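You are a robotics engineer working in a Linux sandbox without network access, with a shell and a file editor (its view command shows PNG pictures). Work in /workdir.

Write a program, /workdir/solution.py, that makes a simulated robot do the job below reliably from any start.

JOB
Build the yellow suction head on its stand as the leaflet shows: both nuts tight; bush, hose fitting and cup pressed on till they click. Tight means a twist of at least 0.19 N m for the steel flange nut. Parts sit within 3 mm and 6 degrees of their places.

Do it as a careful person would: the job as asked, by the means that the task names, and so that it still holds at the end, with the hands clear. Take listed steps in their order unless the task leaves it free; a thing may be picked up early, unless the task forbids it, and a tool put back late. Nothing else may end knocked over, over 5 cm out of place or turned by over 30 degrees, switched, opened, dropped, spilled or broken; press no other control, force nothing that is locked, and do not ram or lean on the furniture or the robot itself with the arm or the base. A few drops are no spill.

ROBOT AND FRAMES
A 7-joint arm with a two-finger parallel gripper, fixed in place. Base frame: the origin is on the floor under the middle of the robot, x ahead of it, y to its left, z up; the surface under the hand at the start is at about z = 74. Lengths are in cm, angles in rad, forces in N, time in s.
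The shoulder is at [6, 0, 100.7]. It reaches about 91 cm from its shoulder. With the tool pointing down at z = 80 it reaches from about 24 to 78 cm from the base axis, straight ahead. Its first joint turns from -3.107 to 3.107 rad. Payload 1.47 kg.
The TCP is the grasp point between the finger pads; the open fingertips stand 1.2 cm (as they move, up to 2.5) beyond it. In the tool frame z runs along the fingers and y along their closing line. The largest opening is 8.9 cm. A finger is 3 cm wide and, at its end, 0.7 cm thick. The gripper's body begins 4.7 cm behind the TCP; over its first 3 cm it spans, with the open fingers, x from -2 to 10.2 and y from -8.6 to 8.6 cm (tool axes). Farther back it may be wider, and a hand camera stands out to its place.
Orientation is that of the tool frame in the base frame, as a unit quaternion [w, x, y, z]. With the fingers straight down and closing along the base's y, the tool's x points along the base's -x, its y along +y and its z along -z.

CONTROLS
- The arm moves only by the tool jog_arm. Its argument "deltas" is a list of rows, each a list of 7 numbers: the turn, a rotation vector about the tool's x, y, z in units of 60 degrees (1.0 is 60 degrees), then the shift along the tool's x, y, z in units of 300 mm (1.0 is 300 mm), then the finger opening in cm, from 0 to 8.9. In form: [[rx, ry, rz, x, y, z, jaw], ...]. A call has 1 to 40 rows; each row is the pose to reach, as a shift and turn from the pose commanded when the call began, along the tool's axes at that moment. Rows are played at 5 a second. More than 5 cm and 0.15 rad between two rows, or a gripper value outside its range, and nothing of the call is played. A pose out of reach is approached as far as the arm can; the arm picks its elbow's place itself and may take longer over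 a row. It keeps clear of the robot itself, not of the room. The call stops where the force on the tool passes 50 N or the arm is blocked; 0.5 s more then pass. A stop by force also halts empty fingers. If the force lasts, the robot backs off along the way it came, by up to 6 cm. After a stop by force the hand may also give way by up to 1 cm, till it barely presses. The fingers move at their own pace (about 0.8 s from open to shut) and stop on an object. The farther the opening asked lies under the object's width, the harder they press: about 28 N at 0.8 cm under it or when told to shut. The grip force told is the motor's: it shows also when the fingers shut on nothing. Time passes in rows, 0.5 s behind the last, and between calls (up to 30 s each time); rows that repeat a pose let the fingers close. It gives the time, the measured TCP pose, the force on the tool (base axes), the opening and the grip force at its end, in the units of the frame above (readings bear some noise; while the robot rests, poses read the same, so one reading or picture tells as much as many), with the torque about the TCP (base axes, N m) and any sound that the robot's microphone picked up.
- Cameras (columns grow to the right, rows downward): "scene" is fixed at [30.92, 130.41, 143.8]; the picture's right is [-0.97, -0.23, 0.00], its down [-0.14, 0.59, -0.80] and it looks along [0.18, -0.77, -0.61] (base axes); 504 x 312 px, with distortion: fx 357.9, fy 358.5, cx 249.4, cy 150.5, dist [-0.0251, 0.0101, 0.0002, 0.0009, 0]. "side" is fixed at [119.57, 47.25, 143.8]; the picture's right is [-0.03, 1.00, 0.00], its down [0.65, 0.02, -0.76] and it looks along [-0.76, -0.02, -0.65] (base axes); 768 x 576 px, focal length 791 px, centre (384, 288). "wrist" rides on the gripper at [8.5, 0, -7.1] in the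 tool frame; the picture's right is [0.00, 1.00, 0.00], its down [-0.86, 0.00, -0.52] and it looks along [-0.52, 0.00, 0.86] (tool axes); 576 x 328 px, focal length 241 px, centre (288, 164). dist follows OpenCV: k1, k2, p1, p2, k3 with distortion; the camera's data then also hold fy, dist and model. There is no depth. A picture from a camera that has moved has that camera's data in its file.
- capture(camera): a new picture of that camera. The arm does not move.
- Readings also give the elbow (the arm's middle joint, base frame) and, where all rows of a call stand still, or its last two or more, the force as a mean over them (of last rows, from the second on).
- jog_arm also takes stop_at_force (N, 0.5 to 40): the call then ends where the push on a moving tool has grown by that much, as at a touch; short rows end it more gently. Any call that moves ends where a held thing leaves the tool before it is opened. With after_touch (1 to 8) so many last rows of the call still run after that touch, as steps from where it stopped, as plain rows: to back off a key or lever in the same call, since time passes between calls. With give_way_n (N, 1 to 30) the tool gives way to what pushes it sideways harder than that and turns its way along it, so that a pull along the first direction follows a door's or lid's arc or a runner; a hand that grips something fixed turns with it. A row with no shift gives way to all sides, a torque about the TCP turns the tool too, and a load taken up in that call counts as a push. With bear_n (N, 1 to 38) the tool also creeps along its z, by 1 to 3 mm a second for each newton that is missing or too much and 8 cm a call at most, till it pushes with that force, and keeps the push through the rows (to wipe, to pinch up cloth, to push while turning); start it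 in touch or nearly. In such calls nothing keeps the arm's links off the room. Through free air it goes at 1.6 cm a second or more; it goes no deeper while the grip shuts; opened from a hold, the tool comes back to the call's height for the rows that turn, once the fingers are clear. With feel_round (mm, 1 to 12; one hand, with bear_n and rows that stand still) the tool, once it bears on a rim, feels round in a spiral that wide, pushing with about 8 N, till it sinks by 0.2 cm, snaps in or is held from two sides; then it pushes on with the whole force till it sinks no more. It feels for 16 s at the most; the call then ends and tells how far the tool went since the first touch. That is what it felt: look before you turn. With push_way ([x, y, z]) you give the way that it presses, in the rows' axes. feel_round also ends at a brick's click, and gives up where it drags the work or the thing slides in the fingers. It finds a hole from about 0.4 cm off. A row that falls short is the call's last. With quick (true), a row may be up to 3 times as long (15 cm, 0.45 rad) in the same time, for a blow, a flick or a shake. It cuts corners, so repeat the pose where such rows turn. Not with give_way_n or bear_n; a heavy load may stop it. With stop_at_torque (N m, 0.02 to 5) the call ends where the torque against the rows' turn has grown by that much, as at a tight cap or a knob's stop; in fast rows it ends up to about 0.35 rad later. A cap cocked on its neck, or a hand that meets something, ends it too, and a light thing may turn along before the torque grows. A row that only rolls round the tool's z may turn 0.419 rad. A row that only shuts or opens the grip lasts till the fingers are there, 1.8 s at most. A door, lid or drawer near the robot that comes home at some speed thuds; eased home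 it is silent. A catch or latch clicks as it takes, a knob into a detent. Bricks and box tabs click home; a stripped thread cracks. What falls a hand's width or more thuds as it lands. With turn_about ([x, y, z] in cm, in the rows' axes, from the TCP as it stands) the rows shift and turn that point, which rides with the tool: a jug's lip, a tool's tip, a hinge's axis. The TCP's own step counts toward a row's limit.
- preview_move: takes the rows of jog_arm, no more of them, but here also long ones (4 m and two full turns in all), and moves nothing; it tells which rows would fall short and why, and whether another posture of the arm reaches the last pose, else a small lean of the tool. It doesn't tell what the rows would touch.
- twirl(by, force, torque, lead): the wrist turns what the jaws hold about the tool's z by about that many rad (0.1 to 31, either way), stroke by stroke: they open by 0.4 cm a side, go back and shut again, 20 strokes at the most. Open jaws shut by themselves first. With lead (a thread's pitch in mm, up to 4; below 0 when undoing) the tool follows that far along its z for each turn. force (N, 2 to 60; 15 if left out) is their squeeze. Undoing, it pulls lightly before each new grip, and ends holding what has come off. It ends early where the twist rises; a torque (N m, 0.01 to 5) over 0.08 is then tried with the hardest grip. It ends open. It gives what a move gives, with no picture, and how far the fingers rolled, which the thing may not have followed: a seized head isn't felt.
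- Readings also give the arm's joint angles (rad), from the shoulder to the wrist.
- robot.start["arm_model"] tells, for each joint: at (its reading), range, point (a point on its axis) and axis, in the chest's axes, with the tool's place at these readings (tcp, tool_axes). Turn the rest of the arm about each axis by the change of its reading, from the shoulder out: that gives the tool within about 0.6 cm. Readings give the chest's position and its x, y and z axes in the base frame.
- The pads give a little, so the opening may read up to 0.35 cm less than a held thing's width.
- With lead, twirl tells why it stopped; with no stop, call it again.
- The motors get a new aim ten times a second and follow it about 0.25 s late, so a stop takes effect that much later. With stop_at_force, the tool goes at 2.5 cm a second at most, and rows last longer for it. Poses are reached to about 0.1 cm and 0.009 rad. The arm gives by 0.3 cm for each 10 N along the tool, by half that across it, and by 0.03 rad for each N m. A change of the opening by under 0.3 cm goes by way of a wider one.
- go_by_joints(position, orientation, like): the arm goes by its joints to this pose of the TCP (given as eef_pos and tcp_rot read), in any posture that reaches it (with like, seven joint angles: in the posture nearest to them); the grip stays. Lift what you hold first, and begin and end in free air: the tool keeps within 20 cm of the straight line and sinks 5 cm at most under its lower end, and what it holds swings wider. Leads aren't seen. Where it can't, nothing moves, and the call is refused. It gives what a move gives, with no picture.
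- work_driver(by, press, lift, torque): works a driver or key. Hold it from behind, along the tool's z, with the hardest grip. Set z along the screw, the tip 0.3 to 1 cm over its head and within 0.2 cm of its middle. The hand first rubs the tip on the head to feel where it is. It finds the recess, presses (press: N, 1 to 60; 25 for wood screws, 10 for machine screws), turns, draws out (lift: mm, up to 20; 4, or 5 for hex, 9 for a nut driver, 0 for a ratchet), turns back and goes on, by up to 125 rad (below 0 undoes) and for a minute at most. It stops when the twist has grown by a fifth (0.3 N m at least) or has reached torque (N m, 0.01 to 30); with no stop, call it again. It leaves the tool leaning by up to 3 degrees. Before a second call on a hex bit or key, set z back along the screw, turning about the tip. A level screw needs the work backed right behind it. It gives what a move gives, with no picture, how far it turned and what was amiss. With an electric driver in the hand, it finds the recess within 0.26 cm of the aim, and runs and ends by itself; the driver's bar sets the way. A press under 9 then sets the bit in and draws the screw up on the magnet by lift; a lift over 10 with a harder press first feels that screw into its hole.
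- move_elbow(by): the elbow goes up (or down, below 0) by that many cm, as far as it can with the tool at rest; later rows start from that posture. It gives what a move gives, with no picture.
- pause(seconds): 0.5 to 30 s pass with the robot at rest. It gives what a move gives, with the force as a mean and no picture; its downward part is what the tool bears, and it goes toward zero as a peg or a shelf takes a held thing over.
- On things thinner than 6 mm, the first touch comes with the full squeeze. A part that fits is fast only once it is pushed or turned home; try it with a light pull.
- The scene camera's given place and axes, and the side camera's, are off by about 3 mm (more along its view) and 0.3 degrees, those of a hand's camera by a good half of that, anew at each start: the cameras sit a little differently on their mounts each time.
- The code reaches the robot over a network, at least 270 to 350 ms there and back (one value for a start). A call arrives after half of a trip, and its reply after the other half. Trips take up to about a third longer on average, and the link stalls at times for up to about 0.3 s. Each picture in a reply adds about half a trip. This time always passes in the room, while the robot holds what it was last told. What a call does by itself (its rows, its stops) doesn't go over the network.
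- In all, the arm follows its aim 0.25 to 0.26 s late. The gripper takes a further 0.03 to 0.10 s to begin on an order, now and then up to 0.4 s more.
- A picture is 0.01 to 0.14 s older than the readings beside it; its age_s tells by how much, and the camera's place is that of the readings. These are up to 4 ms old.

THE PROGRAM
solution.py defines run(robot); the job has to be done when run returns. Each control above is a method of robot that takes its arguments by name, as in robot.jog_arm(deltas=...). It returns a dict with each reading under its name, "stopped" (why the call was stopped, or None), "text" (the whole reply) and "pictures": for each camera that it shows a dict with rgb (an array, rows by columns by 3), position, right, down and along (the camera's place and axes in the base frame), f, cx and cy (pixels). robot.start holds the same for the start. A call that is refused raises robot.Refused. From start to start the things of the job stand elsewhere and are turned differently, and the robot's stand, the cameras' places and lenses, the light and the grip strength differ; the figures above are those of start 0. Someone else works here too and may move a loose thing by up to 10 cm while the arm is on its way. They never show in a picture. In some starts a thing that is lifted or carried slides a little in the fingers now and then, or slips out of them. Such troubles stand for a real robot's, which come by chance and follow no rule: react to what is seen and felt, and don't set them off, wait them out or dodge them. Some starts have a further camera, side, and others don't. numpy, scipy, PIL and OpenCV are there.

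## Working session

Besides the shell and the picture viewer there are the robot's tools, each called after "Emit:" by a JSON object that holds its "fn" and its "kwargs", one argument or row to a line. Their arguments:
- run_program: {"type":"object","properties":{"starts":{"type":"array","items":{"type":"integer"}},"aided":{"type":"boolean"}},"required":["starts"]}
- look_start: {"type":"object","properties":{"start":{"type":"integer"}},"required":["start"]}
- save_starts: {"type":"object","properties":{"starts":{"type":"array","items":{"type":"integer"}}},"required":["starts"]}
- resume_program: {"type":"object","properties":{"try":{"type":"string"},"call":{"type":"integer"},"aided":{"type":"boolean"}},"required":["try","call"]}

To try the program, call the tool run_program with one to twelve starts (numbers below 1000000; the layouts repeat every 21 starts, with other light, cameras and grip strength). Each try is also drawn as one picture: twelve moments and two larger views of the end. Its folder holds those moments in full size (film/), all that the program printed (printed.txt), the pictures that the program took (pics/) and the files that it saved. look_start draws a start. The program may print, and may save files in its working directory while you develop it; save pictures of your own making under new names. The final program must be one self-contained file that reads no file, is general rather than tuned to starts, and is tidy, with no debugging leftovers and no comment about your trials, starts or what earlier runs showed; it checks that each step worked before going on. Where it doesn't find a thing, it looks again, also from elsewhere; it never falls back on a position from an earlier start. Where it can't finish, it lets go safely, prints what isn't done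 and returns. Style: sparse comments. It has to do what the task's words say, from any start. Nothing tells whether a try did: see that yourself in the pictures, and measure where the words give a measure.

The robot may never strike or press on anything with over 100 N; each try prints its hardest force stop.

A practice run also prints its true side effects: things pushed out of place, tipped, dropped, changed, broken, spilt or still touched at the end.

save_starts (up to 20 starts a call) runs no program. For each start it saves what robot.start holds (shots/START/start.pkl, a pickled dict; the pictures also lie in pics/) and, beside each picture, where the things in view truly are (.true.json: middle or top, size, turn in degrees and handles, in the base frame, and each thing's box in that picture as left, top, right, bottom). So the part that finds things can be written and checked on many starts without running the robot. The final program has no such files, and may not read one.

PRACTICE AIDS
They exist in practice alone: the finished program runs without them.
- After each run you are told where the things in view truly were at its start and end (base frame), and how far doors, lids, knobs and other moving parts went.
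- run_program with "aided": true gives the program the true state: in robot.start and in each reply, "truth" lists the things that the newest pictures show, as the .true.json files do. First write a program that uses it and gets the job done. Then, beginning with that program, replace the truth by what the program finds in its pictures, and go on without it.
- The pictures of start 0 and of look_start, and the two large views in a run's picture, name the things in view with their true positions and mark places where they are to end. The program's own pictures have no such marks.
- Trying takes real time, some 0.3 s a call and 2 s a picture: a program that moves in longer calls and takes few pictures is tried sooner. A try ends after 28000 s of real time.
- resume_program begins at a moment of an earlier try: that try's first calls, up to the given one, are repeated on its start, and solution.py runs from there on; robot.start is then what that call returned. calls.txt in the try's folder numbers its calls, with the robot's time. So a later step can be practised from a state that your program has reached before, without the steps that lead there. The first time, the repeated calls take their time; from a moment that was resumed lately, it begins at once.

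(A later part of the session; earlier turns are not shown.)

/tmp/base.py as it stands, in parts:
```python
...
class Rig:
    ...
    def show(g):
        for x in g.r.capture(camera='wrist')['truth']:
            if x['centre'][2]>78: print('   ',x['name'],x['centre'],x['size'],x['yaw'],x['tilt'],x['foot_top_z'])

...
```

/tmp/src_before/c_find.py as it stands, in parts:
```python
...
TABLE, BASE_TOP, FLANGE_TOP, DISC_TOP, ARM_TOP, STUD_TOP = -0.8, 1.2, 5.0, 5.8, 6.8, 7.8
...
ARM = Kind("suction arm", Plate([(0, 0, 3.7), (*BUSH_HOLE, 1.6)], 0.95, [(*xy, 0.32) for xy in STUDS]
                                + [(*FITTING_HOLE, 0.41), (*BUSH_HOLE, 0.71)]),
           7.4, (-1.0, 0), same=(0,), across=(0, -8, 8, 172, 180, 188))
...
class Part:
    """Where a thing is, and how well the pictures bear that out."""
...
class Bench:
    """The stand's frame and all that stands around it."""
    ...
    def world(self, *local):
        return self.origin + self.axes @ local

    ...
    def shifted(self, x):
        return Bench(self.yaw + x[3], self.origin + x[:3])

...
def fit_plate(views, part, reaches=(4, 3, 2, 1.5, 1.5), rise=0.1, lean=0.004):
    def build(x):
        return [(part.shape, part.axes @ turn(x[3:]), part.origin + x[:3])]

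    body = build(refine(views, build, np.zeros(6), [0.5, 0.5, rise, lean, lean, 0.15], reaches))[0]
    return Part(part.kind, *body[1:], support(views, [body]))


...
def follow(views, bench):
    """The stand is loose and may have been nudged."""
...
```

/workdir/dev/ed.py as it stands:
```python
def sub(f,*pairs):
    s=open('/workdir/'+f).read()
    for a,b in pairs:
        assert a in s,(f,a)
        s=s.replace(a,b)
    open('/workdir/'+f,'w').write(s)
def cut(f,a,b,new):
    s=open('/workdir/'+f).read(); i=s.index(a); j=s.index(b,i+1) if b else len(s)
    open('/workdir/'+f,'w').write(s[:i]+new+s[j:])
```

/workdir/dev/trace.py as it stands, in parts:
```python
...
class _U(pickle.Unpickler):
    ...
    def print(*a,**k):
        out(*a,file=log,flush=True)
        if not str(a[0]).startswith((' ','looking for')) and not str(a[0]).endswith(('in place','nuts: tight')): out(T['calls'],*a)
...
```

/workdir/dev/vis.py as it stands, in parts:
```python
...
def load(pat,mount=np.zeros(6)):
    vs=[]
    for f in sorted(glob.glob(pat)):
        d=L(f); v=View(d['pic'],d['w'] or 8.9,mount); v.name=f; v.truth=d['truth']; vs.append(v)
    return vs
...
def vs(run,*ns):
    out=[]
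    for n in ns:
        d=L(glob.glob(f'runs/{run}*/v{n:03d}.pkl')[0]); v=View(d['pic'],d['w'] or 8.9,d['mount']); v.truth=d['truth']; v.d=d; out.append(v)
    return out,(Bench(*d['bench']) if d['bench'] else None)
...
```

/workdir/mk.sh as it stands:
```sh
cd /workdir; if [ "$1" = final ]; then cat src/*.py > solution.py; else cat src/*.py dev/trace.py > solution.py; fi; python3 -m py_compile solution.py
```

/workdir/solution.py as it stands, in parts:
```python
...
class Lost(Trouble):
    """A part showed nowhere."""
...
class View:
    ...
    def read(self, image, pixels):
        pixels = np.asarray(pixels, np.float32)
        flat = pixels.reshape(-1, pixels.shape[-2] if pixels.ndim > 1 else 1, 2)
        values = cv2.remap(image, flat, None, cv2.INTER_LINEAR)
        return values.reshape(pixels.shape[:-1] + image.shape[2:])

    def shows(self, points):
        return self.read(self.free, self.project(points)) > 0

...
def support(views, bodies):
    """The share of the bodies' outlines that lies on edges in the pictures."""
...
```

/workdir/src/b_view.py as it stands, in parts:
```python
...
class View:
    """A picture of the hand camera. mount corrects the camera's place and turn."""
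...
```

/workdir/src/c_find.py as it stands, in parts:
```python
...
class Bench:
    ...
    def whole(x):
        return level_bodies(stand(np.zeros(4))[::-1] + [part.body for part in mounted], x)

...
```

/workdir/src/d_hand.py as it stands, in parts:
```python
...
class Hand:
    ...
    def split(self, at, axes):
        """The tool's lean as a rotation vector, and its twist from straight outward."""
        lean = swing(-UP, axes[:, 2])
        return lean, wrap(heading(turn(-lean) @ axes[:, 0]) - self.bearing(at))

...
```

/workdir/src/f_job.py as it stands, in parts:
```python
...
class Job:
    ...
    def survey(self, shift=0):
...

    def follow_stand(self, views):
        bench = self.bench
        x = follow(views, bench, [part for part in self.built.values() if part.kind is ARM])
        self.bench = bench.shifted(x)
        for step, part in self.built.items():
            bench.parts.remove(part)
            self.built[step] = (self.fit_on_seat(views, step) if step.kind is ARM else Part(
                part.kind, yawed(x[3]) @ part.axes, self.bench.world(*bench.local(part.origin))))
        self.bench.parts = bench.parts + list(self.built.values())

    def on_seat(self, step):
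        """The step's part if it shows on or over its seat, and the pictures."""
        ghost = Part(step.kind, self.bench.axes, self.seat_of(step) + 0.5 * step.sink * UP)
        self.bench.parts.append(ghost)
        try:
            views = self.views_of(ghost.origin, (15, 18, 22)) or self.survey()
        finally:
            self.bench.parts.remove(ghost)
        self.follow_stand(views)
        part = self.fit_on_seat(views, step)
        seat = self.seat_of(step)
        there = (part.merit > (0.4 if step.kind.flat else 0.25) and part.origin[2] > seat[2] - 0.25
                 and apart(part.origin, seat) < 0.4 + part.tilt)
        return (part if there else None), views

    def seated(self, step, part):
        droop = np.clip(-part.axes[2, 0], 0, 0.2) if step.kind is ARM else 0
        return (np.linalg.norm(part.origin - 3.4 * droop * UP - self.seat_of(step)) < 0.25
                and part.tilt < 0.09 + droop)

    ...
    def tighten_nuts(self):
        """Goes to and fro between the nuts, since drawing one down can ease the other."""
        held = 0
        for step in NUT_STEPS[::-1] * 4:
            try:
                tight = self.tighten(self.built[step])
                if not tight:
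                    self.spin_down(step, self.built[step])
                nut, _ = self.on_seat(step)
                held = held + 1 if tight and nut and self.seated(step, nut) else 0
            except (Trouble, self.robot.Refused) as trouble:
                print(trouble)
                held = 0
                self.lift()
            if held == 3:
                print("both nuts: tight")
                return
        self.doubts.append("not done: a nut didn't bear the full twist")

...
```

```bash
cd /workdir; grep -n "def follow" -A40 src/c_find.py; grep -n "def support" -A25 src/*.py; grep -n "def level_bodies" -A14 src/*.py; cat src/d_hand.py; sed -n 255,280p src/f_job.py
```

```text
390:def follow(views, bench, mounted):
391-    """The stand is loose and may have been nudged, or pushed some way with the parts on it."""
392-    def stand(x):
393-        return bench.shifted(x).bodies()[:2]
394-
395-    def whole(x):
396-        return level_bodies(stand(np.zeros(4))[::-1] + [part.body for part in mounted], x)
397-
398-    def best_of(starts, build):
399-        fits = [refine(views, build, start, [0.15, 0.15, 0.002, 0.02], (4, 3, 2, 1.5, 1.5))
400-                for start in starts]
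401-        return max(fits, key=lambda x: support(views, build(x)) - 0.05 * min(np.hypot(*x[:2]), 1))
402-
403-    def swept(x):
404-        shifts = plan_grid(-0.9, 1, -0.9, 1, 0, 0.15).reshape(-1, 3)
405-        score = sum(sweep(view, body, shifts)[0] for view in views for body in whole(x))
406-        return score.max(), x + np.r_[shifts[score.argmax()], 0]
407-
408-    best = best_of([[x, y, 0, 0] for x, y in product((0, -0.35, 0.35), repeat=2)], stand)
409-    if support(views, whole(best)) < 0.33:
410-        around = 1.7 * np.arange(-2, 3)
411-        starts = [swept(np.array(x)) for x in product(around, around, [0], np.arange(-5, 6) * 0.05)]
412-        far = best_of([x for _, x in sorted(starts, key=lambda s: -s[0])[:10]], whole)
413-        if support(views, whole(far)) > support(views, whole(best)) + 0.06:
414-            best = far
415-    return best * (np.linalg.norm(best * [1, 1, 0, 8]) > 0.12)
416-
417-
418-def recognise(views, bench, spot, kinds, span=1.2):
419-    """The best pose of each kind of part resting near a spot, best first."""
420-    at, surfaces = bench.local(spot), bench.surfaces()
421-    blocking = surfaces + OBSTACLES
422-    feet = np.vstack([plan_grid(at[0] - span, at[0] + span, at[1] - span, at[1] + span, top, 0.15)
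423-                      .reshape(-1, 3) for top in sorted({round(s[6], 2) for s in surfaces})])
424-    feet = feet[(distance_to(surfaces, feet - 0.1 * UP) < 0.2)
425-                & (distance_to(blocking, feet + 0.6 * UP) > 0.3)]
426-    shifts = feet @ bench.axes.T + bench.origin - spot
427-    found = []
428-    for kind in kinds:
429-        guesses = [(9.0, Part(kind, yawed(spin), bench.world(x, y, h - kind.grip[0])))
430-                   for x, y, _, h in HOLDERS for spin in kind.shape.spins[::2]
src/b_view.py:92:def support(views, bodies):
src/b_view.py-93-    """The share of the bodies' outlines that lies on edges in the pictures."""
src/b_view.py-94-    found = total = 1e-6
src/b_view.py-95-    for view in views:
src/b_view.py-96-        for body in bodies:
src/b_view.py-97-            _, pixels, normals, lengths = view.trace(*body)
src/b_view.py-98-            found += lengths @ np.sum(view.read(view.edges, pixels) * doubled(normals), axis=1)
src/b_view.py-99-            total += lengths @ view.read(view.free, pixels)
src/b_view.py-100-    return found / total
src/b_view.py-101-
src/b_view.py-102-
src/b_view.py-103-def refine(views, build, start, spread, reaches=(3, 2, 1.5, 1.5), remount=False):
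src/b_view.py-104-    """Moves the bodies of build(x) onto the edges; with remount, x ends with the camera's mount."""
src/b_view.py-105-    x, spread = np.array(start, float), np.array(spread, float)
src/b_view.py-106-    for reach in reaches:
src/b_view.py-107-        terms = []
src/b_view.py-108-        for view in views:
src/b_view.py-109-            if remount:
src/b_view.py-110-                view.remount(x[-6:])
src/b_view.py-111-            for index, body in enumerate(build(x)):
src/b_view.py-112-                points, pixels, normals, _ = view.trace(*body)
src/b_view.py-113-                offset, weight, bright = view.nearest_edges(pixels, normals, reach)
src/b_view.py-114-                good = weight > 0.1
src/b_view.py-115-                terms.append((view, index, points[good], normals[good],
src/b_view.py-116-                              (np.sum(pixels * normals, axis=1) + offset)[good],
src/b_view.py-117-                              weight[good], bright[good]))
src/c_find.py:182:def level_bodies(bodies, x):
src/c_find.py-183-    """The bodies, shifted by x[:3] and turned by x[3] about the first one's origin."""
src/c_find.py-184-    spin, pivot = yawed(x[3]), bodies[0][2]
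src/c_find.py-185-    return [(shape, spin @ axes, pivot + x[:3] + spin @ (origin - pivot))
src/c_find.py-186-            for shape, axes, origin in bodies]
src/c_find.py-187-
src/c_find.py-188-
src/c_find.py-189-def find_stand(view, board_z):
src/c_find.py-190-    """Looks for the stand's dark base with the round flange on it."""
src/c_find.py-191-    step = 0.25
src/c_find.py-192-    grid = plan_grid(view.eye[0] - 50, view.eye[0] + 50, view.eye[1] - 50, view.eye[1] + 50,
src/c_find.py-193-                     board_z + 1, step)
src/c_find.py-194-    grey = np.log(view.read(view.rgb, view.project(grid)).mean(2) + 25)
src/c_find.py-195-    grey = np.where(view.shows(grid), grey, np.median(grey[view.shows(grid)])).astype(np.float32)
src/c_find.py-196-    patch = plan_grid(-13, 13.1, -13, 13.1, 0, step)
OPEN = 8.9
NEAREST, FARTHEST = 15.0, 63.4  # The wrist's distance from the shoulder.
BODY_BOXES = [((-2.1, 2.8), (-5, 5), (-8, -4.5)), ((-3.7, 3.7), (-5, 5), (-15, -8)),
              ((-5.7, -3.2), (-3.5, 3.5), (-11.6, -7.8)), ((7.4, 10.9), (-1.4, 1.4), (-9.7, -6.3)),
              ((3.5, 7.5), (-0.6, 0.6), (-12.5, -9)), ((-4.5, 4.5), (-4.5, 4.5), (-28, -15))]


def skin(box, spacing):
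    points = box_points(box, spacing)
    return points[np.isclose(points[..., None], box).any((1, 2))]


BODY_POINTS = np.vstack([skin(box, 2.5) for box in BODY_BOXES])


def finger_points(opening):
    return np.vstack([skin(box, 0.8 if k % 5 < 2 else 1.6)
                      for k, box in enumerate(finger_boxes(opening))])


class Hand:
    """Moves the tool and keeps the newest readings."""

    def __init__(self, robot):
        self.robot = robot
        model, chest = robot.start["arm_model"], np.array(robot.start["chest position"])
        frame = np.array(robot.start["chest axes"]).T
        self.zero, self.limits = np.array(model["at"]), np.array(model["range"])
        self.pivots = np.array(model["point"]) @ frame.T + chest
        self.hinges = unit(np.array(model["axis"]) @ frame.T)
        self.home = frame @ model["tcp"] + chest, frame @ np.array(model["tool_axes"]).T
        self.shoulder = self.pivots[1]
        self.offset = np.zeros(3)  # From the arm's readings to the places that the camera gives.
        self.clicks = self.pops = 0
        self.note(robot.start)
        self.jaw = min(OPEN, self.width)

    def note(self, reply):
        self.stopped, self.width = reply["stopped"] or "", reply["width"]
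        self.twist = reply["torque"][2]
        self.at, self.joints = reply["eef_pos"] + self.offset, np.array(reply["joint angles"])
        self.axes = Rotation.from_quat(np.roll(reply["tcp_rot"], -1)).as_matrix()
        self.listen(reply)

    def listen(self, reply):
        heard = str(reply.get("heard", ""))
        self.clicks += heard.count("snap") + heard.count("click")
        self.pops += heard.count("pop")

    def bearing(self, at):
        return heading(at - self.shoulder)

    def split(self, at, axes):
        """The tool's lean as a rotation vector, and its twist from straight outward."""
        lean = swing(-UP, axes[:, 2])
        return lean, wrap(heading(turn(-lean) @ axes[:, 0]) - self.bearing(at))

    def chain(self, angles):
        axes, shift, hinges, pivots = np.eye(3), np.zeros(3), [], []
        for spin, hinge, pivot in zip(turn(self.hinges * (angles - self.zero)[:, None]),
                                      self.hinges, self.pivots):
            hinges.append(axes @ hinge)
            pivots.append(axes @ pivot + shift)
            axes, shift = axes @ spin, shift + axes @ (pivot - spin @ pivot)
        return axes @ self.home[0] + shift, axes @ self.home[1], np.array(hinges), np.array(pivots)

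    def posture(self, at, axes):
        """Joint angles for a pose with the elbow up, or None."""
        angles = np.array([self.bearing(at), 0.4, 0, 1.8, 0, 0.8, -self.split(at, axes)[1]])
        for k in range(50):
            now, now_axes, hinges, pivots = self.chain(angles)
            error = np.r_[at - now, 30 * turn_of(axes @ now_axes.T)]
            if k > 10 and np.linalg.norm(error) < 0.05:
                return angles
            slopes = np.vstack([np.cross(hinges, now - pivots).T, 30 * hinges.T])
            inverse = slopes.T @ np.linalg.inv(slopes @ slopes.T + 4 * np.eye(6))
            ease = -angles * [0, 0, 0.3, 0, 0.1, 0, 0] * (k < 30)
            step = inverse @ (error - slopes @ ease) + ease
            angles = np.clip(angles + step / max(1, abs(step).max() / 0.3),
                             self.limits[:, 0] + 0.05, self.limits[:, 1] - 0.05)
        return None

    def wrist(self, at, axes):
        """Roughly where the wrist is, from the shoulder."""
        out = at - 24.7 * axes[:, 2] - self.shoulder
        return out - 7.6 * unit(out - (out @ axes[:, 2]) * axes[:, 2])

    def within(self, at, axes, near=NEAREST, far=FARTHEST):
        """The nearest place at this height that the arm reaches."""
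        for _ in range(30):
            wrist = self.wrist(at, axes)
            stretch = np.linalg.norm(wrist)
            if near - 0.05 < stretch < far + 0.05:
                break
            at = at + unit(wrist * [1, 1, 0]) * (np.clip(stretch, near, far) - stretch)
        return at

    def play(self, poses, jaw=None, **options):
        self.jaw = self.jaw if jaw is None else float(np.clip(jaw, 0, OPEN))
        for first in range(0, len(poses), 40):
            origin, frame = (self.at, self.axes) if first == 0 else poses[first - 1]
            rows = [[*(turn_of(frame.T @ axes) / (np.pi / 3)).tolist(),
                     *(frame.T @ (at - origin) / 30).tolist(), self.jaw]
                    for at, axes in poses[first:first + 40]]
            self.note(self.robot.jog_arm(deltas=rows, **options))
            if self.stopped:
                break

    def line(self, start, end, step, angle=0.11):
        """Poses from start to end; the wrist takes the way round that its joint allows."""
        (lean0, twist0), (lean1, twist1) = self.split(*start), self.split(*end)
        sweep_angle = wrap(self.bearing(end[0]) - self.bearing(start[0])) + twist1 - twist0
        if between(start[1][:, 0], end[1][:, 0]) < 0.2:
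            sweep_angle = wrap(sweep_angle)
        count = int(max(np.linalg.norm(end[0] - start[0]) / step,
                        (abs(sweep_angle) + np.linalg.norm(lean1 - lean0)) / angle)) + 1
        yaw = twist0 + self.bearing(start[0])
        return [(start[0] + s * (end[0] - start[0]),
                 turn(lean0 + s * (lean1 - lean0)) @ pointing(yaw + s * sweep_angle))
                for s in np.arange(1, count + 1) / count]

    def move(self, at, axes=None, step=1.0, jaw=None, **options):
        end = np.array(at, float), self.axes if axes is None else axes
        self.play(self.line((self.at, self.axes), end, step), jaw, **options)

    def settle(self, at, axes, within=0.04, tries=4, **options):
        for _ in range(tries):
            if np.linalg.norm(at - self.at) < within and angle_between(self.axes, axes) < 0.007:
                break
            self.move(self.at + 0.8 * (at - self.at), axes, **options)
            if self.stopped:
                break

    def raise_elbow(self):
        if abs(self.joints[2]) > 0.9:
            self.note(self.robot.move_elbow(by=10))

    def climb(self, height):
        """Goes up, turning as need be to keep the wrist's joints off their ends."""
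        for _ in range(14):
            if self.at[2] > height - 1.5 or "force" in self.stopped:
                break
            eased = np.r_[self.joints[:4], np.clip(self.joints, *(self.limits + [0.3, -0.3]).T)[4:]]
            spin = turn_of(self.chain(self.joints)[1].T @ self.chain(eased)[1])
            shift = np.clip(self.within(self.at + 3 * UP, self.axes) - self.at, -3, 3)
            self.play([(self.at + s * shift, self.axes @ turn(s * spin))
                       for s in (0.25, 0.5, 0.75, 1)], stop_at_force=10)

    def roll_to(self, angle):
        """Rolls about the tool's z till the last joint reads so."""
        by = (angle - self.joints[6]) * np.sign(self.hinges[6] @ self.home[1][:, 2])
        self.play([(self.at, self.axes @ yawed(roll))
                   for roll in np.linspace(0, by, int(abs(by) / 0.14) + 2)[1:]])

    def unwind(self):
        if abs(self.joints[6]) > 2.0:
            self.roll_to(1.5 * np.sign(self.joints[6]))

    def grip(self, jaw, rows=3):
        self.play([(self.at, self.axes)] * rows, jaw)

    def bear(self, force, rows=5, **options):
        """Pushes straight down."""
        self.play([(self.at, self.axes)] * rows, bear_n=force, push_way=(-UP @ self.axes).tolist(),
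                  **options)


        at, axes = plan.hold.pose(*plan.start)
        way = unit(UP - axes[2, 1] * axes[:, 1])
        above = hand.within(at + plan.aside + 3 * way, axes, far=64.5)
        self.travel(above, axes, plan.open_at_start)
        seen = self.look_again(part, views)
        change = seen.axes @ part.axes.T if part.kind.flat else turn(swing(part.axis, seen.axis))
        at, axes = plan.hold.pose(change @ plan.start[0], seen.origin)
        try:
            if plan.aside.any():
                hand.move(at + plan.aside + 0.1 * UP, axes, step=0.3, stop_at_force=4)
            self.close_on(seen, plan, at, axes)
        finally:
            if plan.aside.any():
                hand.move(at + plan.aside + 0.3 * UP, step=0.3, stop_at_force=8)
            if not self.hold:
                self.remember(seen)
        self.taken = seen, at + plan.aside, axes, plan.open_at_start
        self.lift()
        if not part.kind.flat:
            self.draw_in()

    def draw_in(self):
        """Keeps a part that can roll low till it is away from the table's edge."""
        hand, planner, poses = self.hand, self.planner(), []
        points = np.vstack([BODY_POINTS, finger_points(hand.width), self.hold.points()])
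        for far in np.arange(0.5, TABLE_EDGE + 11 - self.bench.local(hand.at)[1], 0.5):
```

```bash
cd /workdir; sed -n 515,545p runs/062_start419/calls.txt | cut -c1-260; cat runs/062_start419/printed.txt; cat dev/trace.py
```

```text
515 1527.7 s jog_arm
516 1528.0 s capture
517 1535.7 s jog_arm
518 1536.1 s capture
519 1543.6 s jog_arm
520 1543.9 s capture
521 1547.0 s jog_arm
522 1548.1 s jog_arm
523 1549.1 s jog_arm
524 1551.4 s jog_arm
525 1553.5 s jog_arm
526 1556.7 s jog_arm
527 1557.1 s capture
528 1559.1 s jog_arm
529 1560.2 s jog_arm
530 1561.3 s jog_arm
531 1562.3 s jog_arm
532 1563.4 s jog_arm
533 1565.6 s jog_arm
534 1571.2 s jog_arm
535 1573.2 s jog_arm
536 1575.1 s jog_arm
537 1577.4 s jog_arm
538 1580.9 s jog_arm
539 1581.3 s capture
540 1586.5 s jog_arm
541 1586.9 s capture
542 1591.4 s jog_arm
543 1591.8 s capture
544 1597.7 s jog_arm
545 1599.9 s jog_arm
the flange disc isn't where it was
looking for the flange disc
flange disc: in place
suction arm: in place
flange nut: in place
flange nut: in place
both nuts: tight
hose fitting: in place
guide bush: in place
cup stem: in place
the suction cup isn't on its seat
looking for the suction cup
the suction cup has left the fingers
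looking for the suction cup
the suction cup has left the fingers
looking for the suction cup
the suction cup has left the fingers
looking for the suction cup
the grip on the suction cup failed
the grip on the suction cup failed
the fingers met something beside the suction cup
the suction cup has left the fingers
gave up on the suction cup; not done: suction cup


import re,pickle,time,functools,sys
np.set_printoptions(precision=2, suppress=True, linewidth=200)
T=dict(n=0,truth=None,job=None,calls=0,t=0)
def _loc(p):
    j=T['job']; return j.bench.local(p) if j.bench else p
def _fmt(x):
    if isinstance(x,Part):
        s=f"<{x.kind.name[-4:]} {_loc(x.origin)} t{np.degrees(x.tilt):.0f} m{x.merit:.2f}"
        c=[t for t in T['truth'] or [] if t['name'].endswith(x.kind.name) and np.linalg.norm(x.origin-t['centre'])<(6 if x.kind is ARM else 3)]
        if c:
            t=min(c,key=lambda t:np.linalg.norm(x.origin-t['centre'])); o=x.origin+x.axes@([4.7,0,-.5] if x.kind is ARM else [0,0,-.4] if x.kind is DISC else [0,0,0])
            s+=f" e{o-t['centre']} tt{t['tilt']}"
        return s+'>'
    if isinstance(x,Plan):
        at,ax=x.hold.pose(*x.start); at2,ax2=x.hold.pose(*x.end); j=T['job']; g=lambda a,r:f"lean{np.degrees(between(r[:,2],-UP)):.0f} tw{np.degrees(j.hand.split(a,r)[1]):.0f}"
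        return f"<plan rho{np.degrees(between(x.hold.axes[:,2],-UP)):.0f} o{x.hold.origin} take {g(at,ax)} {x.open_at_start:.1f} put {g(at2,ax2)} {x.open_at_end:.1f} end{_loc(x.end[1])} t{np.degrees(between(x.end[0][:,2],UP)):.0f}>"
    if isinstance(x,Step): return x.kind.name
    if isinstance(x,View): return f"v{x.n}"
    if isinstance(x,(list,tuple)): return '['+' '.join(map(_fmt,x[:4]))+']'
    if isinstance(x,np.ndarray): return ''
    return '' if x is None else str(x)[:30]
def _wrap(owner,name,show=lambda a,r:_fmt(r)):
    f=owner[name] if isinstance(owner,dict) else getattr(owner,name)
    def g(*a,**k):
        t0=time.process_time(); r=f(*a,**k); print(f"  [{T['calls']} {T['t']:.0f}s] {name} {show(a,r)} cpu{time.process_time()-t0:.0f}",flush=True); return r
    if isinstance(owner,dict): owner[name]=g
    else: setattr(owner,name,g)
class Spy:
    def __init__(s,r): s.r=r; s.start=r.start; s.Refused=r.Refused
    def __getattr__(s,name):
        def f(**k):
            r=getattr(s.r,name)(**k); T['calls']+=1; T['t']=r.get('t',T['t']); j=T['job']
            if name=='capture':
                T['truth']=r.get('truth'); T['n']+=1; h=j.hold
                pickle.dump(dict(pic=r['pictures']['wrist'],w=j.hand.width,truth=r.get('truth'),p=j.hand.at,R=j.hand.axes,mount=j.mount,hold=h and (h.kind.name,h.axes,h.origin),bench=j.bench and (j.bench.yaw,j.bench.origin)),open(f"v{T['n']:03d}.pkl",'wb'))
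            elif r.get('stopped') or r.get('heard') or 'bear_n' in k or name in('twirl','move_elbow','go_by_joints') or 'short' in r['text']:
                ex=[l[:110] for l in r['text'].split('\n') if not l.startswith(('t:','eef','tcp','force','mean','torque','width','grasp','joint','elbow','chest','stops so','strokes'))]
                ex=' | '.join(ex).split('; the commanded')[0].replace('the force on the tool changed by as much as was asked','touch').replace('the tool went since the first touch','went').replace('stopped in row','row')
                print(f"    [{T['calls']}] {name[:5]} {({a:b for a,b in k.items() if a not in('deltas','push_way','by','force','torque','lead','like','position','orientation')})} at{_loc(r['eef_pos']+j.hand.offset)} F{np.array(r.get('mean force',r['force']))} w{r['width']} {ex} {r['joint angles'] if name=='move_elbow' else ''}")
            if 'stop_at_torque' in k and 'str' in T: T['str'].append((f"g{r['grasp_force']:.0f} " if not T['str'] else '')+f"{k['stop_at_torque']:.2f}r{(re.findall('row ([0-9]+)',r['stopped'] or '') or ['-'])[0]}")
            if name=='twirl' and 'tw' in T: T['tw'].append(round(float(re.findall('rolled: ([-0-9.]+)',r['text'])[0]),1))
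            if name=='jog_arm' and j.hold and T.get('aim') is not None:
                R_=Rotation.from_quat(np.roll(r['tcp_rot'],-1)).as_matrix(); d=j.hold.part(r['eef_pos']+j.hand.offset,R_).origin-T['aim']
                if np.hypot(*d[:2])<1 and d[2]<1.5: print(f"      . {d@j.bench.axes} n{len(k['deltas'])}")
            return r
        return f
_look=Job.look
def look(s):
    v=_look(s); v.n=T['n']; return v
Job.look=look
_init=Job.__init__
def init(s,r): T['job']=s; _init(s,r)
Job.__init__=init
_wrap(Job,'take_stock',lambda a,r:' '.join(map(_fmt,a[0].bench.parts))+f" o{a[0].bench.origin} mount{a[0].mount[:3]}")
_wrap(Job,'touch_base',lambda a,r:a[0].hand.offset)
_wrap(Job,'inspect',lambda a,r:_fmt(a[1])+' -> '+_fmt(r))
_wrap(Job,'on_seat',lambda a,r:f"v{T['n']} {_fmt(r[0] or T['fit'])} {'off'+str((r[0].origin-a[0].seat_of(a[1]))@a[0].bench.axes) if r[0] else 'NONE'} o{a[0].bench.origin} arm {_fmt(a[0].built.get(STEPS[1]))}")
_fos=Job.fit_on_seat
def fos(*a): T['fit']=_fos(*a); return T['fit']
Job.fit_on_seat=fos
class Abort(BaseException): pass
_recover=Job.recover
def recover(s):
    T['rec']=T.get('rec',0)+1
    if T['rec']>LIM: raise Abort()
    _recover(s)
Job.recover=recover
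_survey=Job.survey
def survey(s,*a):
    T['sur']=T.get('sur',0)+1
    if T['sur']>LIM: raise Abort()
    return _survey(s,*a)
Job.survey=survey
_wrap(Job,'take',lambda a,r:f"w{a[0].hand.width} o{a[0].hold.origin} q{a[0].hand.joints}")
_wrap(Job,'draw_in',lambda a,r:_loc(a[0].hand.at)); _wrap(Planner,'transfer'); _wrap(Planner,'rescue')
DROP=()
LIM=25 if DROP else 9
_travel=Job.travel
def travel(j,at,axes,jaw=None):
    k=len(j.built)
    if j.hold and k in DROP and k not in T.setdefault('dropped',[]):
        T['dropped'].append(k); rng=np.random.default_rng(int(abs(j.hand.at.sum())*1e4)); r=j.planner().route(at,axes,j.hand.width,j.hold)
        j.hand.play(r[:rng.integers(1,len(r)+1)]); w=j.hand.jaw; print('  DROP',_fmt(j.hold.part(j.hand.at,j.hand.axes)))
        j.hand.grip(j.hand.width+.8); j.hand.grip(w,5); j.check_grip()
    _travel(j,at,axes,jaw)
Job.travel=travel
_wrap(globals(),'fit_held',lambda a,r:f"v{a[0].n} {_fmt(r)} d{(r.origin-a[1].origin)@a[2]} a{np.degrees(between(r.axis,a[1].axis)):.1f} m0 {support([a[0]],[a[1].body]):.2f}")
_rec=recognise
def recognise(views,*a,**k):
    r=_rec(views,*a,**k)
    if sys._getframe(1).f_code.co_name=='inspect': print('     rec',[(p.kind.name[-4:],round(float(p.merit),2),round(np.degrees(p.tilt))) for p in r[:3]])
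    return r
import os,io
_SH={**{k.name:k for k in (NUT,FITTING,BUSH,STEM,CUP,DISC,ARM)},**{'s'+k.name:k.shape for k in (NUT,FITTING,BUSH,STEM,CUP,DISC,ARM)},**{str(i):s for i,s in enumerate(STEPS)},'Part':Part,'Bench':Bench}
class _P(pickle.Pickler):
    def persistent_id(s,o): return next((k for k,v in _SH.items() if v is o),None)
class _U(pickle.Unpickler):
    def persistent_load(s,k): return _SH[k]
_build=Job.build
def build(j,step):
    if step in j.built: return
    _P(open(f"state{STEPS.index(step)}_{T['calls']}.pkl",'wb')).dump(({k:v for k,v in j.__dict__.items() if k not in('robot','hand')},j.hand.offset,j.hand.clicks-j.hand.pops))
    _build(j,step)
Job.build=build
RESUME=None
if RESUME:
    def _fb(j):
        d,j.hand.offset,j.hand.clicks=_U(open(RESUME,'rb')).load(); j.__dict__.update(d); j.hand.at=j.hand.at+j.hand.offset
    Job.find_bench=_fb; _ts=Job.take_stock; Job.take_stock=lambda j,v,first=False:None if first else _ts(j,v); Job.touch_base=lambda j:None
_hover=Job.hover
def hover(j,axes,origin):
    T['aim']=origin; return _hover(j,axes,origin)
Job.hover=hover
def _nuts(j):
    t=j.robot.r.capture(camera='wrist').get('truth') or []
    st=[x for x in t if x['name']=='flange stand']
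    if not st: return ''
    return [(round((x['yaw']-st[0]['yaw']+180)%360-180)) for x in sorted((x for x in t if 'nut' in x['name'] and x['centre'][2]>81),key=lambda x:_loc(np.array(x['centre']))[1])]
def _sum(*a):
    import builtins; builtins.print(*a); print('  ',*a)
_tighten=Job.tighten
def tighten(j,nut):
    T['str']=[]; a=_nuts(j); r=_tighten(j,nut); _sum('T',f"{_loc(nut.origin)[1]:+.0f}",r,' '.join(T.pop('str')),a,_nuts(j)); return r
Job.tighten=tighten
_spin=Job.spin_down
def spin(j,*a):
    T['tw']=[]; r=_spin(j,*a); _sum('S',r,T.pop('tw'),_nuts(j)); return r
Job.spin_down=spin
_clear=Job.clear_away
def clear(j): _clear(j); _sum('end',_nuts(j))
Job.clear_away=clear
NUTS_ONLY=False
if NUTS_ONLY:
    _b2=Job.build; Job.build=lambda j,s:_b2(j,s) if STEPS.index(s)<4 else None
_run=run
def run(robot):
    global print
    import builtins; log=open('log.txt','w'); out=builtins.print
    def print(*a,**k):
        out(*a,file=log,flush=True)
        if not str(a[0]).startswith((' ','looking for')) and not str(a[0]).endswith(('in place','nuts: tight')): out(T['calls'],*a)
    try: _run(Spy(robot))
    except Abort: out('ABORT')
```

```bash
cd /workdir; git status 2>/dev/null | head -2; grep -n "stand wasn't found" src/*.py; cat > /tmp/e.py <<'EOF'
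exec(open('dev/ed.py').read())
sub('src/c_find.py',
("""    return best * (np.linalg.norm(best * [1, 1, 0, 8]) > 0.12)
""","""    if support(views, whole(best)) < 0.18:
        return None
    return best * (np.linalg.norm(best * [1, 1, 0, 8]) > 0.12)
"""),
('''    """The stand is loose and may have been nudged, or pushed some way with the parts on it."""''',
 '''    """How far the loose stand has been pushed with the parts on it; None if it doesn't show."""'''))
sub('src/f_job.py',
("""    def follow_stand(self, views):
        bench = self.bench
""","""    def follow_stand(self, views):
        \"\"\"Brings the stand's place up to date, and tells whether it shows.\"\"\"
        bench = self.bench
"""),
("""        self.bench = bench.shifted(x)
        for step""","""        if x is None:
            return False
        self.bench = bench.shifted(x)
        for step"""),
("""        self.bench.parts = bench.parts + list(self.built.values())
""","""        self.bench.parts = bench.parts + list(self.built.values())
        return True
"""),
("""        self.follow_stand(views)
        part = self""","""        if not (self.follow_stand(views) or self.follow_stand(self.survey())):
            raise Lost("the stand isn't where it was")
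        part = self"""),
("""                held = held + 1 if tight and nut and self.seated(step, nut) else 0
""","""                held = held + 1 if tight and nut and self.seated(step, nut) else 0
            except Lost:
                break
"""))
EOF
python3 /tmp/e.py && sh mk.sh final && grep -n "class Lost" -B4 -A3 solution.py; awk 'length>100' solution.py | wc -l; cat dev/vis.py
```

```text
src/f_job.py:111:        raise Trouble("the stand wasn't found")
12-class Trouble(Exception):
13-    """A step didn't work."""
14-
15-
16:class Lost(Trouble):
17-    """A part showed nowhere."""
18-
19-
0
import glob,json,pickle,sys,time
for f in sorted(glob.glob('src/[a-e]_*.py')): exec(open(f).read())
exec(open('dev/crop.py').read())
np.set_printoptions(precision=3, suppress=True, linewidth=170)
U=unit([1,-1,0]); V=unit([1,1,0])
LAY={int(k):v for k,v in json.load(open('dev/layouts.json')).items()}
def load(pat,mount=np.zeros(6)):
    vs=[]
    for f in sorted(glob.glob(pat)):
        d=L(f); v=View(d['pic'],d['w'] or 8.9,mount); v.name=f; v.truth=d['truth']; vs.append(v)
    return vs
def over(view,bodies,sc=3,c=None,half=None):
    im=cv2.resize(view.rgb[...,::-1].astype(np.uint8),None,fx=sc,fy=sc,interpolation=cv2.INTER_CUBIC)
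    for b in bodies:
        _,px,_,_=view.trace(*b)
        for u,v in (px+0.5)*sc-0.5:
            if abs(u)<1e4 and abs(v)<1e4: cv2.circle(im,(int(u*16),int(v*16)),10,(0,0,255),-1,cv2.LINE_AA,4)
    if c is not None:
        u,v=(view.project(np.array(c,float))+0.5)*sc
        im=cv2.warpAffine(im,np.array([[1,0,round(half*sc-u)],[0,1,round(half*sc-v)]],float),(2*half*sc,2*half*sc))
    return im
def ortho(view,c,z,u0,u1,v0,v1,ppc=20,st=1):
    us=np.arange(u0*ppc,u1*ppc)/ppc; vs=np.arange(v1*ppc,v0*ppc,-1)/ppc
    P=np.array([c[0],c[1],z])+us[None,:,None]*U+vs[:,None,None]*V
    im=view.read(view.rgb,view.project(P))[...,::-1].astype(np.uint8).copy()
    for a in range(u0,u1,st):
        for b in range(v0,v1,st):
            cv2.circle(im,(int((a-u0)*ppc),int((v1-b)*ppc)),2 if a%5==0 and b%5==0 else 1,(255,0,0) if a%5==0 and b%5==0 else (0,0,255),-1)
    return im
NAMES={'steel flange nut':'flange nut','cup stem':'cup stem','guide bush':'guide bush','hose fitting':'hose fitting','suction cup':'suction cup'}
def calibrated(s):
    yaw,o,m,ps=L(f'dev/cal{s}.pkl'); b=Bench(yaw,o); b.parts=[Part(k,*p) for k,p in zip((DISC,ARM),ps)]
    return load(f'runs/008_start{s}/sv*.pkl',m),b,m
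KN={k.name:k for k in (NUT,FITTING,BUSH,STEM,CUP,DISC,ARM)}
def vs(run,*ns):
    out=[]
    for n in ns:
        d=L(glob.glob(f'runs/{run}*/v{n:03d}.pkl')[0]); v=View(d['pic'],d['w'] or 8.9,d['mount']); v.truth=d['truth']; v.d=d; out.append(v)
    return out,(Bench(*d['bench']) if d['bench'] else None)
def tr(v,name): return [t for t in v.truth if t['name'].endswith(name)]
def sheet(ims,cols,f='/tmp/a.png'):
    while len(ims)%cols: ims.append(ims[0]*0)
    cv2.imwrite(f,np.vstack([np.hstack(ims[i:i+cols]) for i in range(0,len(ims),cols)]))
```

```bash
cd /workdir; cat > /tmp/e.py <<'EOF'
exec(open('dev/ed.py').read())
sub('src/f_job.py',("""            except Lost:
                break
""","""            except Lost:
                self.doubts.append("not done: tightening the nuts")
                raise
"""))
sub('src/a_geom.py',('"""A part showed nowhere."""','"""A part or the stand showed nowhere."""'))
EOF
python3 /tmp/e.py && sh mk.sh final; cat > /tmp/t3.py <<'EOF'
exec(open('dev/vis.py').read())
import re
def V_(n):
    p=json.load(open(f'runs/062_start419/pics/{n}_wrist.json')); p['rgb']=cv2.imread(f'runs/062_start419/pics/{n}_wrist.png')[...,::-1]; return View(p,4.0,np.zeros(6))
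b=Bench(np.radians(-45),[32.15,57.85,74.75]); arm=Part(ARM,b.axes,b.world(0,0,ARM_TOP))
ids=sorted(int(f.split('/')[-1].split('_')[0]) for f in glob.glob('runs/062_start419/pics/*_wrist.json'))
print([i for i in ids if 500<i<610])
for ns in ((539,541,543),(588,590,592),[i for i in ids if 560<i<587]):
    t=time.time(); print(ns,follow([V_(n) for n in ns],b,[arm]),round(time.time()-t))
for f in sorted(glob.glob('runs/029_*/log.txt'))[:4]:
    run=f.split('/')[1]; ns=[(int(re.search(r'on_seat v(\d+)',l)[1]),'arm < arm' in l) for l in open(f) if 'on_seat v' in l]
    for n,a in ns[:2]+ns[-1:]:
        views,b=vs(run,n-2,n-1,n)
        m=[fit_plate(views,Part(ARM,b.axes,b.world(0,0,ARM_TOP)),lean=.05)] if a else []
        print(run,n,follow(views,b,m))
EOF
python3 /tmp/t3.py
```

```text
[511, 522, 524, 526, 528, 530, 532, 534, 544, 556, 558, 560, 562, 564, 566, 568, 576, 588, 590, 592, 595, 597, 599, 601, 603, 605, 607]Traceback (most recent call last):
  File "/tmp/t3.py", line 9, in <module>
    t=time.time(); print(ns,follow([V_(n) for n in ns],b,[arm]),round(time.time()-t))
                                    ~~^^^
  File "/tmp/t3.py", line 4, in V_
    p=json.load(open(f'runs/062_start419/pics/{n}_wrist.json')); p['rgb']=cv2.imread(f'runs/062_start419/pics/{n}_wrist.png')[...,::-1]; return View(p,4.0,np.zeros(6))
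                ~~~~^^^^^^^^^^^^^^^^^^^^^^^^^^^^^^^^^^^^^^^^^^
FileNotFoundError: [Errno 2] No such file or directory: 'runs/062_start419/pics/539_wrist.json'
```

```bash
cd /workdir; sed -i 's/for ns in ((539,541,543),(588,590,592),\[i for i in ids if 560<i<587\])/for ns in ((556,558,560),(588,590,592),[i for i in ids if 593<i<622])/' /tmp/t3.py; python3 /tmp/t3.py
```

```text
[511, 522, 524, 526, 528, 530, 532, 534, 544, 556, 558, 560, 562, 564, 566, 568, 576, 588, 590, 592, 595, 597, 599, 601, 603, 605, 607]
(556, 558, 560) [-0.121 -0.389  0.     0.003] 3
(588, 590, 592) None 3
[595, 597, 599, 601, 603, 605, 607, 610, 612, 614, 616, 618, 620] None 13
029_start300 20 [ 0. -0.  0. -0.]
029_start300 28 [ 0.  0. -0. -0.]
029_start300 121 [-0. -0.  0.  0.]
029_start301 20 [0. 0. 0. 0.]
029_start301 28 [-0.  0. -0.  0.]
029_start301 85 [ 0. -0. -0. -0.]
029_start302 20 [ 0.  0. -0. -0.]
029_start302 28 [ 0.  0. -0. -0.]
029_start302 113 [-0.  0. -0.  0.]
029_start303 20 [-0.  0.  0.  0.]
029_start303 28 [ 0. -0.  0.  0.]
029_start303 82 [ 0. -0.  0. -0.]
```

Emit:
{"fn": "run_program", "kwargs": {
  "starts": [427]
}}

```text
start 427: the program ran to its end; ended at 1409 s after 480 calls; force stops 0; side effects: none; picture: runs/064_start427/film.png
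truly, at the start (base frame, cm): flange disc middle [43.5, 29.4, 75.2], turned -35.0 degrees; suction arm middle [21.8, 57.6, 76.1], turned 45.0 degrees; cup stem middle [49.1, 42.0, 76.9], turned 102.0 degrees; steel flange nut middle [23.5, 46.8, 75.5], turned -45.0 degrees; steel flange nut middle [27.7, 42.6, 75.5], turned -45.0 degrees; guide bush middle [48.2, 35.2, 75.8], turned -97.0 degrees; hose fitting middle [53.5, 44.9, 75.4], turned 124.0 degrees; suction cup middle [31.9, 38.3, 75.9], turned -45.0 degrees; riser block middle [50.3, 21.7, 75.4], turned -43.0 degrees; suction head board middle [34.6, 45.3, 75.5], turned -45.0 degrees; jig plate middle [65.3, 15.7, 77.1], turned -45.0 degrees; flange stand middle [35.3, 47.7, 78.7], turned -45.0 degrees; card jig board middle [65.0, 14.9, 75.1], turned -45.0 degrees; grey spacer middle [56.8, 54.5, 74.8], turned -45.0 degrees; metal card middle [62.0, 53.8, 74.3], turned -45.0 degrees; metal card middle [62.1, 53.7, 74.0], turned -45.0 degrees
truly, at the end (base frame, cm): flange disc middle [32.2, 50.8, 80.2], turned -45.0 degrees; suction arm middle [35.6, 47.6, 81.1], turned -45.0 degrees; cup stem middle [40.4, 42.7, 82.7], turned 74.0 degrees; steel flange nut middle [30.4, 49.1, 82.3], turned -59.0 degrees; steel flange nut middle [34.0, 52.6, 82.3], turned -39.0 degrees; guide bush middle [40.3, 42.7, 81.7], turned 55.0 degrees; hose fitting middle [37.1, 46.1, 82.1], turned 141.0 degrees; suction cup middle [40.4, 42.7, 85.2], turned -90.0 degrees; flange stand middle [35.4, 47.7, 78.7], turned -45.0 degrees; suction head board middle [34.7, 45.2, 75.5], turned -45.0 degrees; grey spacer middle [56.8, 54.5, 74.8], turned -45.0 degrees; riser block middle [50.3, 21.7, 75.4], turned -43.0 degrees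; metal card middle [62.0, 53.8, 74.3], turned -45.0 degrees; grey spacer middle [61.0, 58.7, 74.8], turned -45.0 degrees
flange disc: in place
suction arm: in place
flange nut: in place
flange nut: in place
both nuts: tight
hose fitting: in place
guide bush: in place
the cup stem has left the fingers
looking for the cup stem
cup stem: in place
suction cup: in place
```

```bash
cd /workdir; cp solution.py dev/final_064.py
```

```text
(no output)
```

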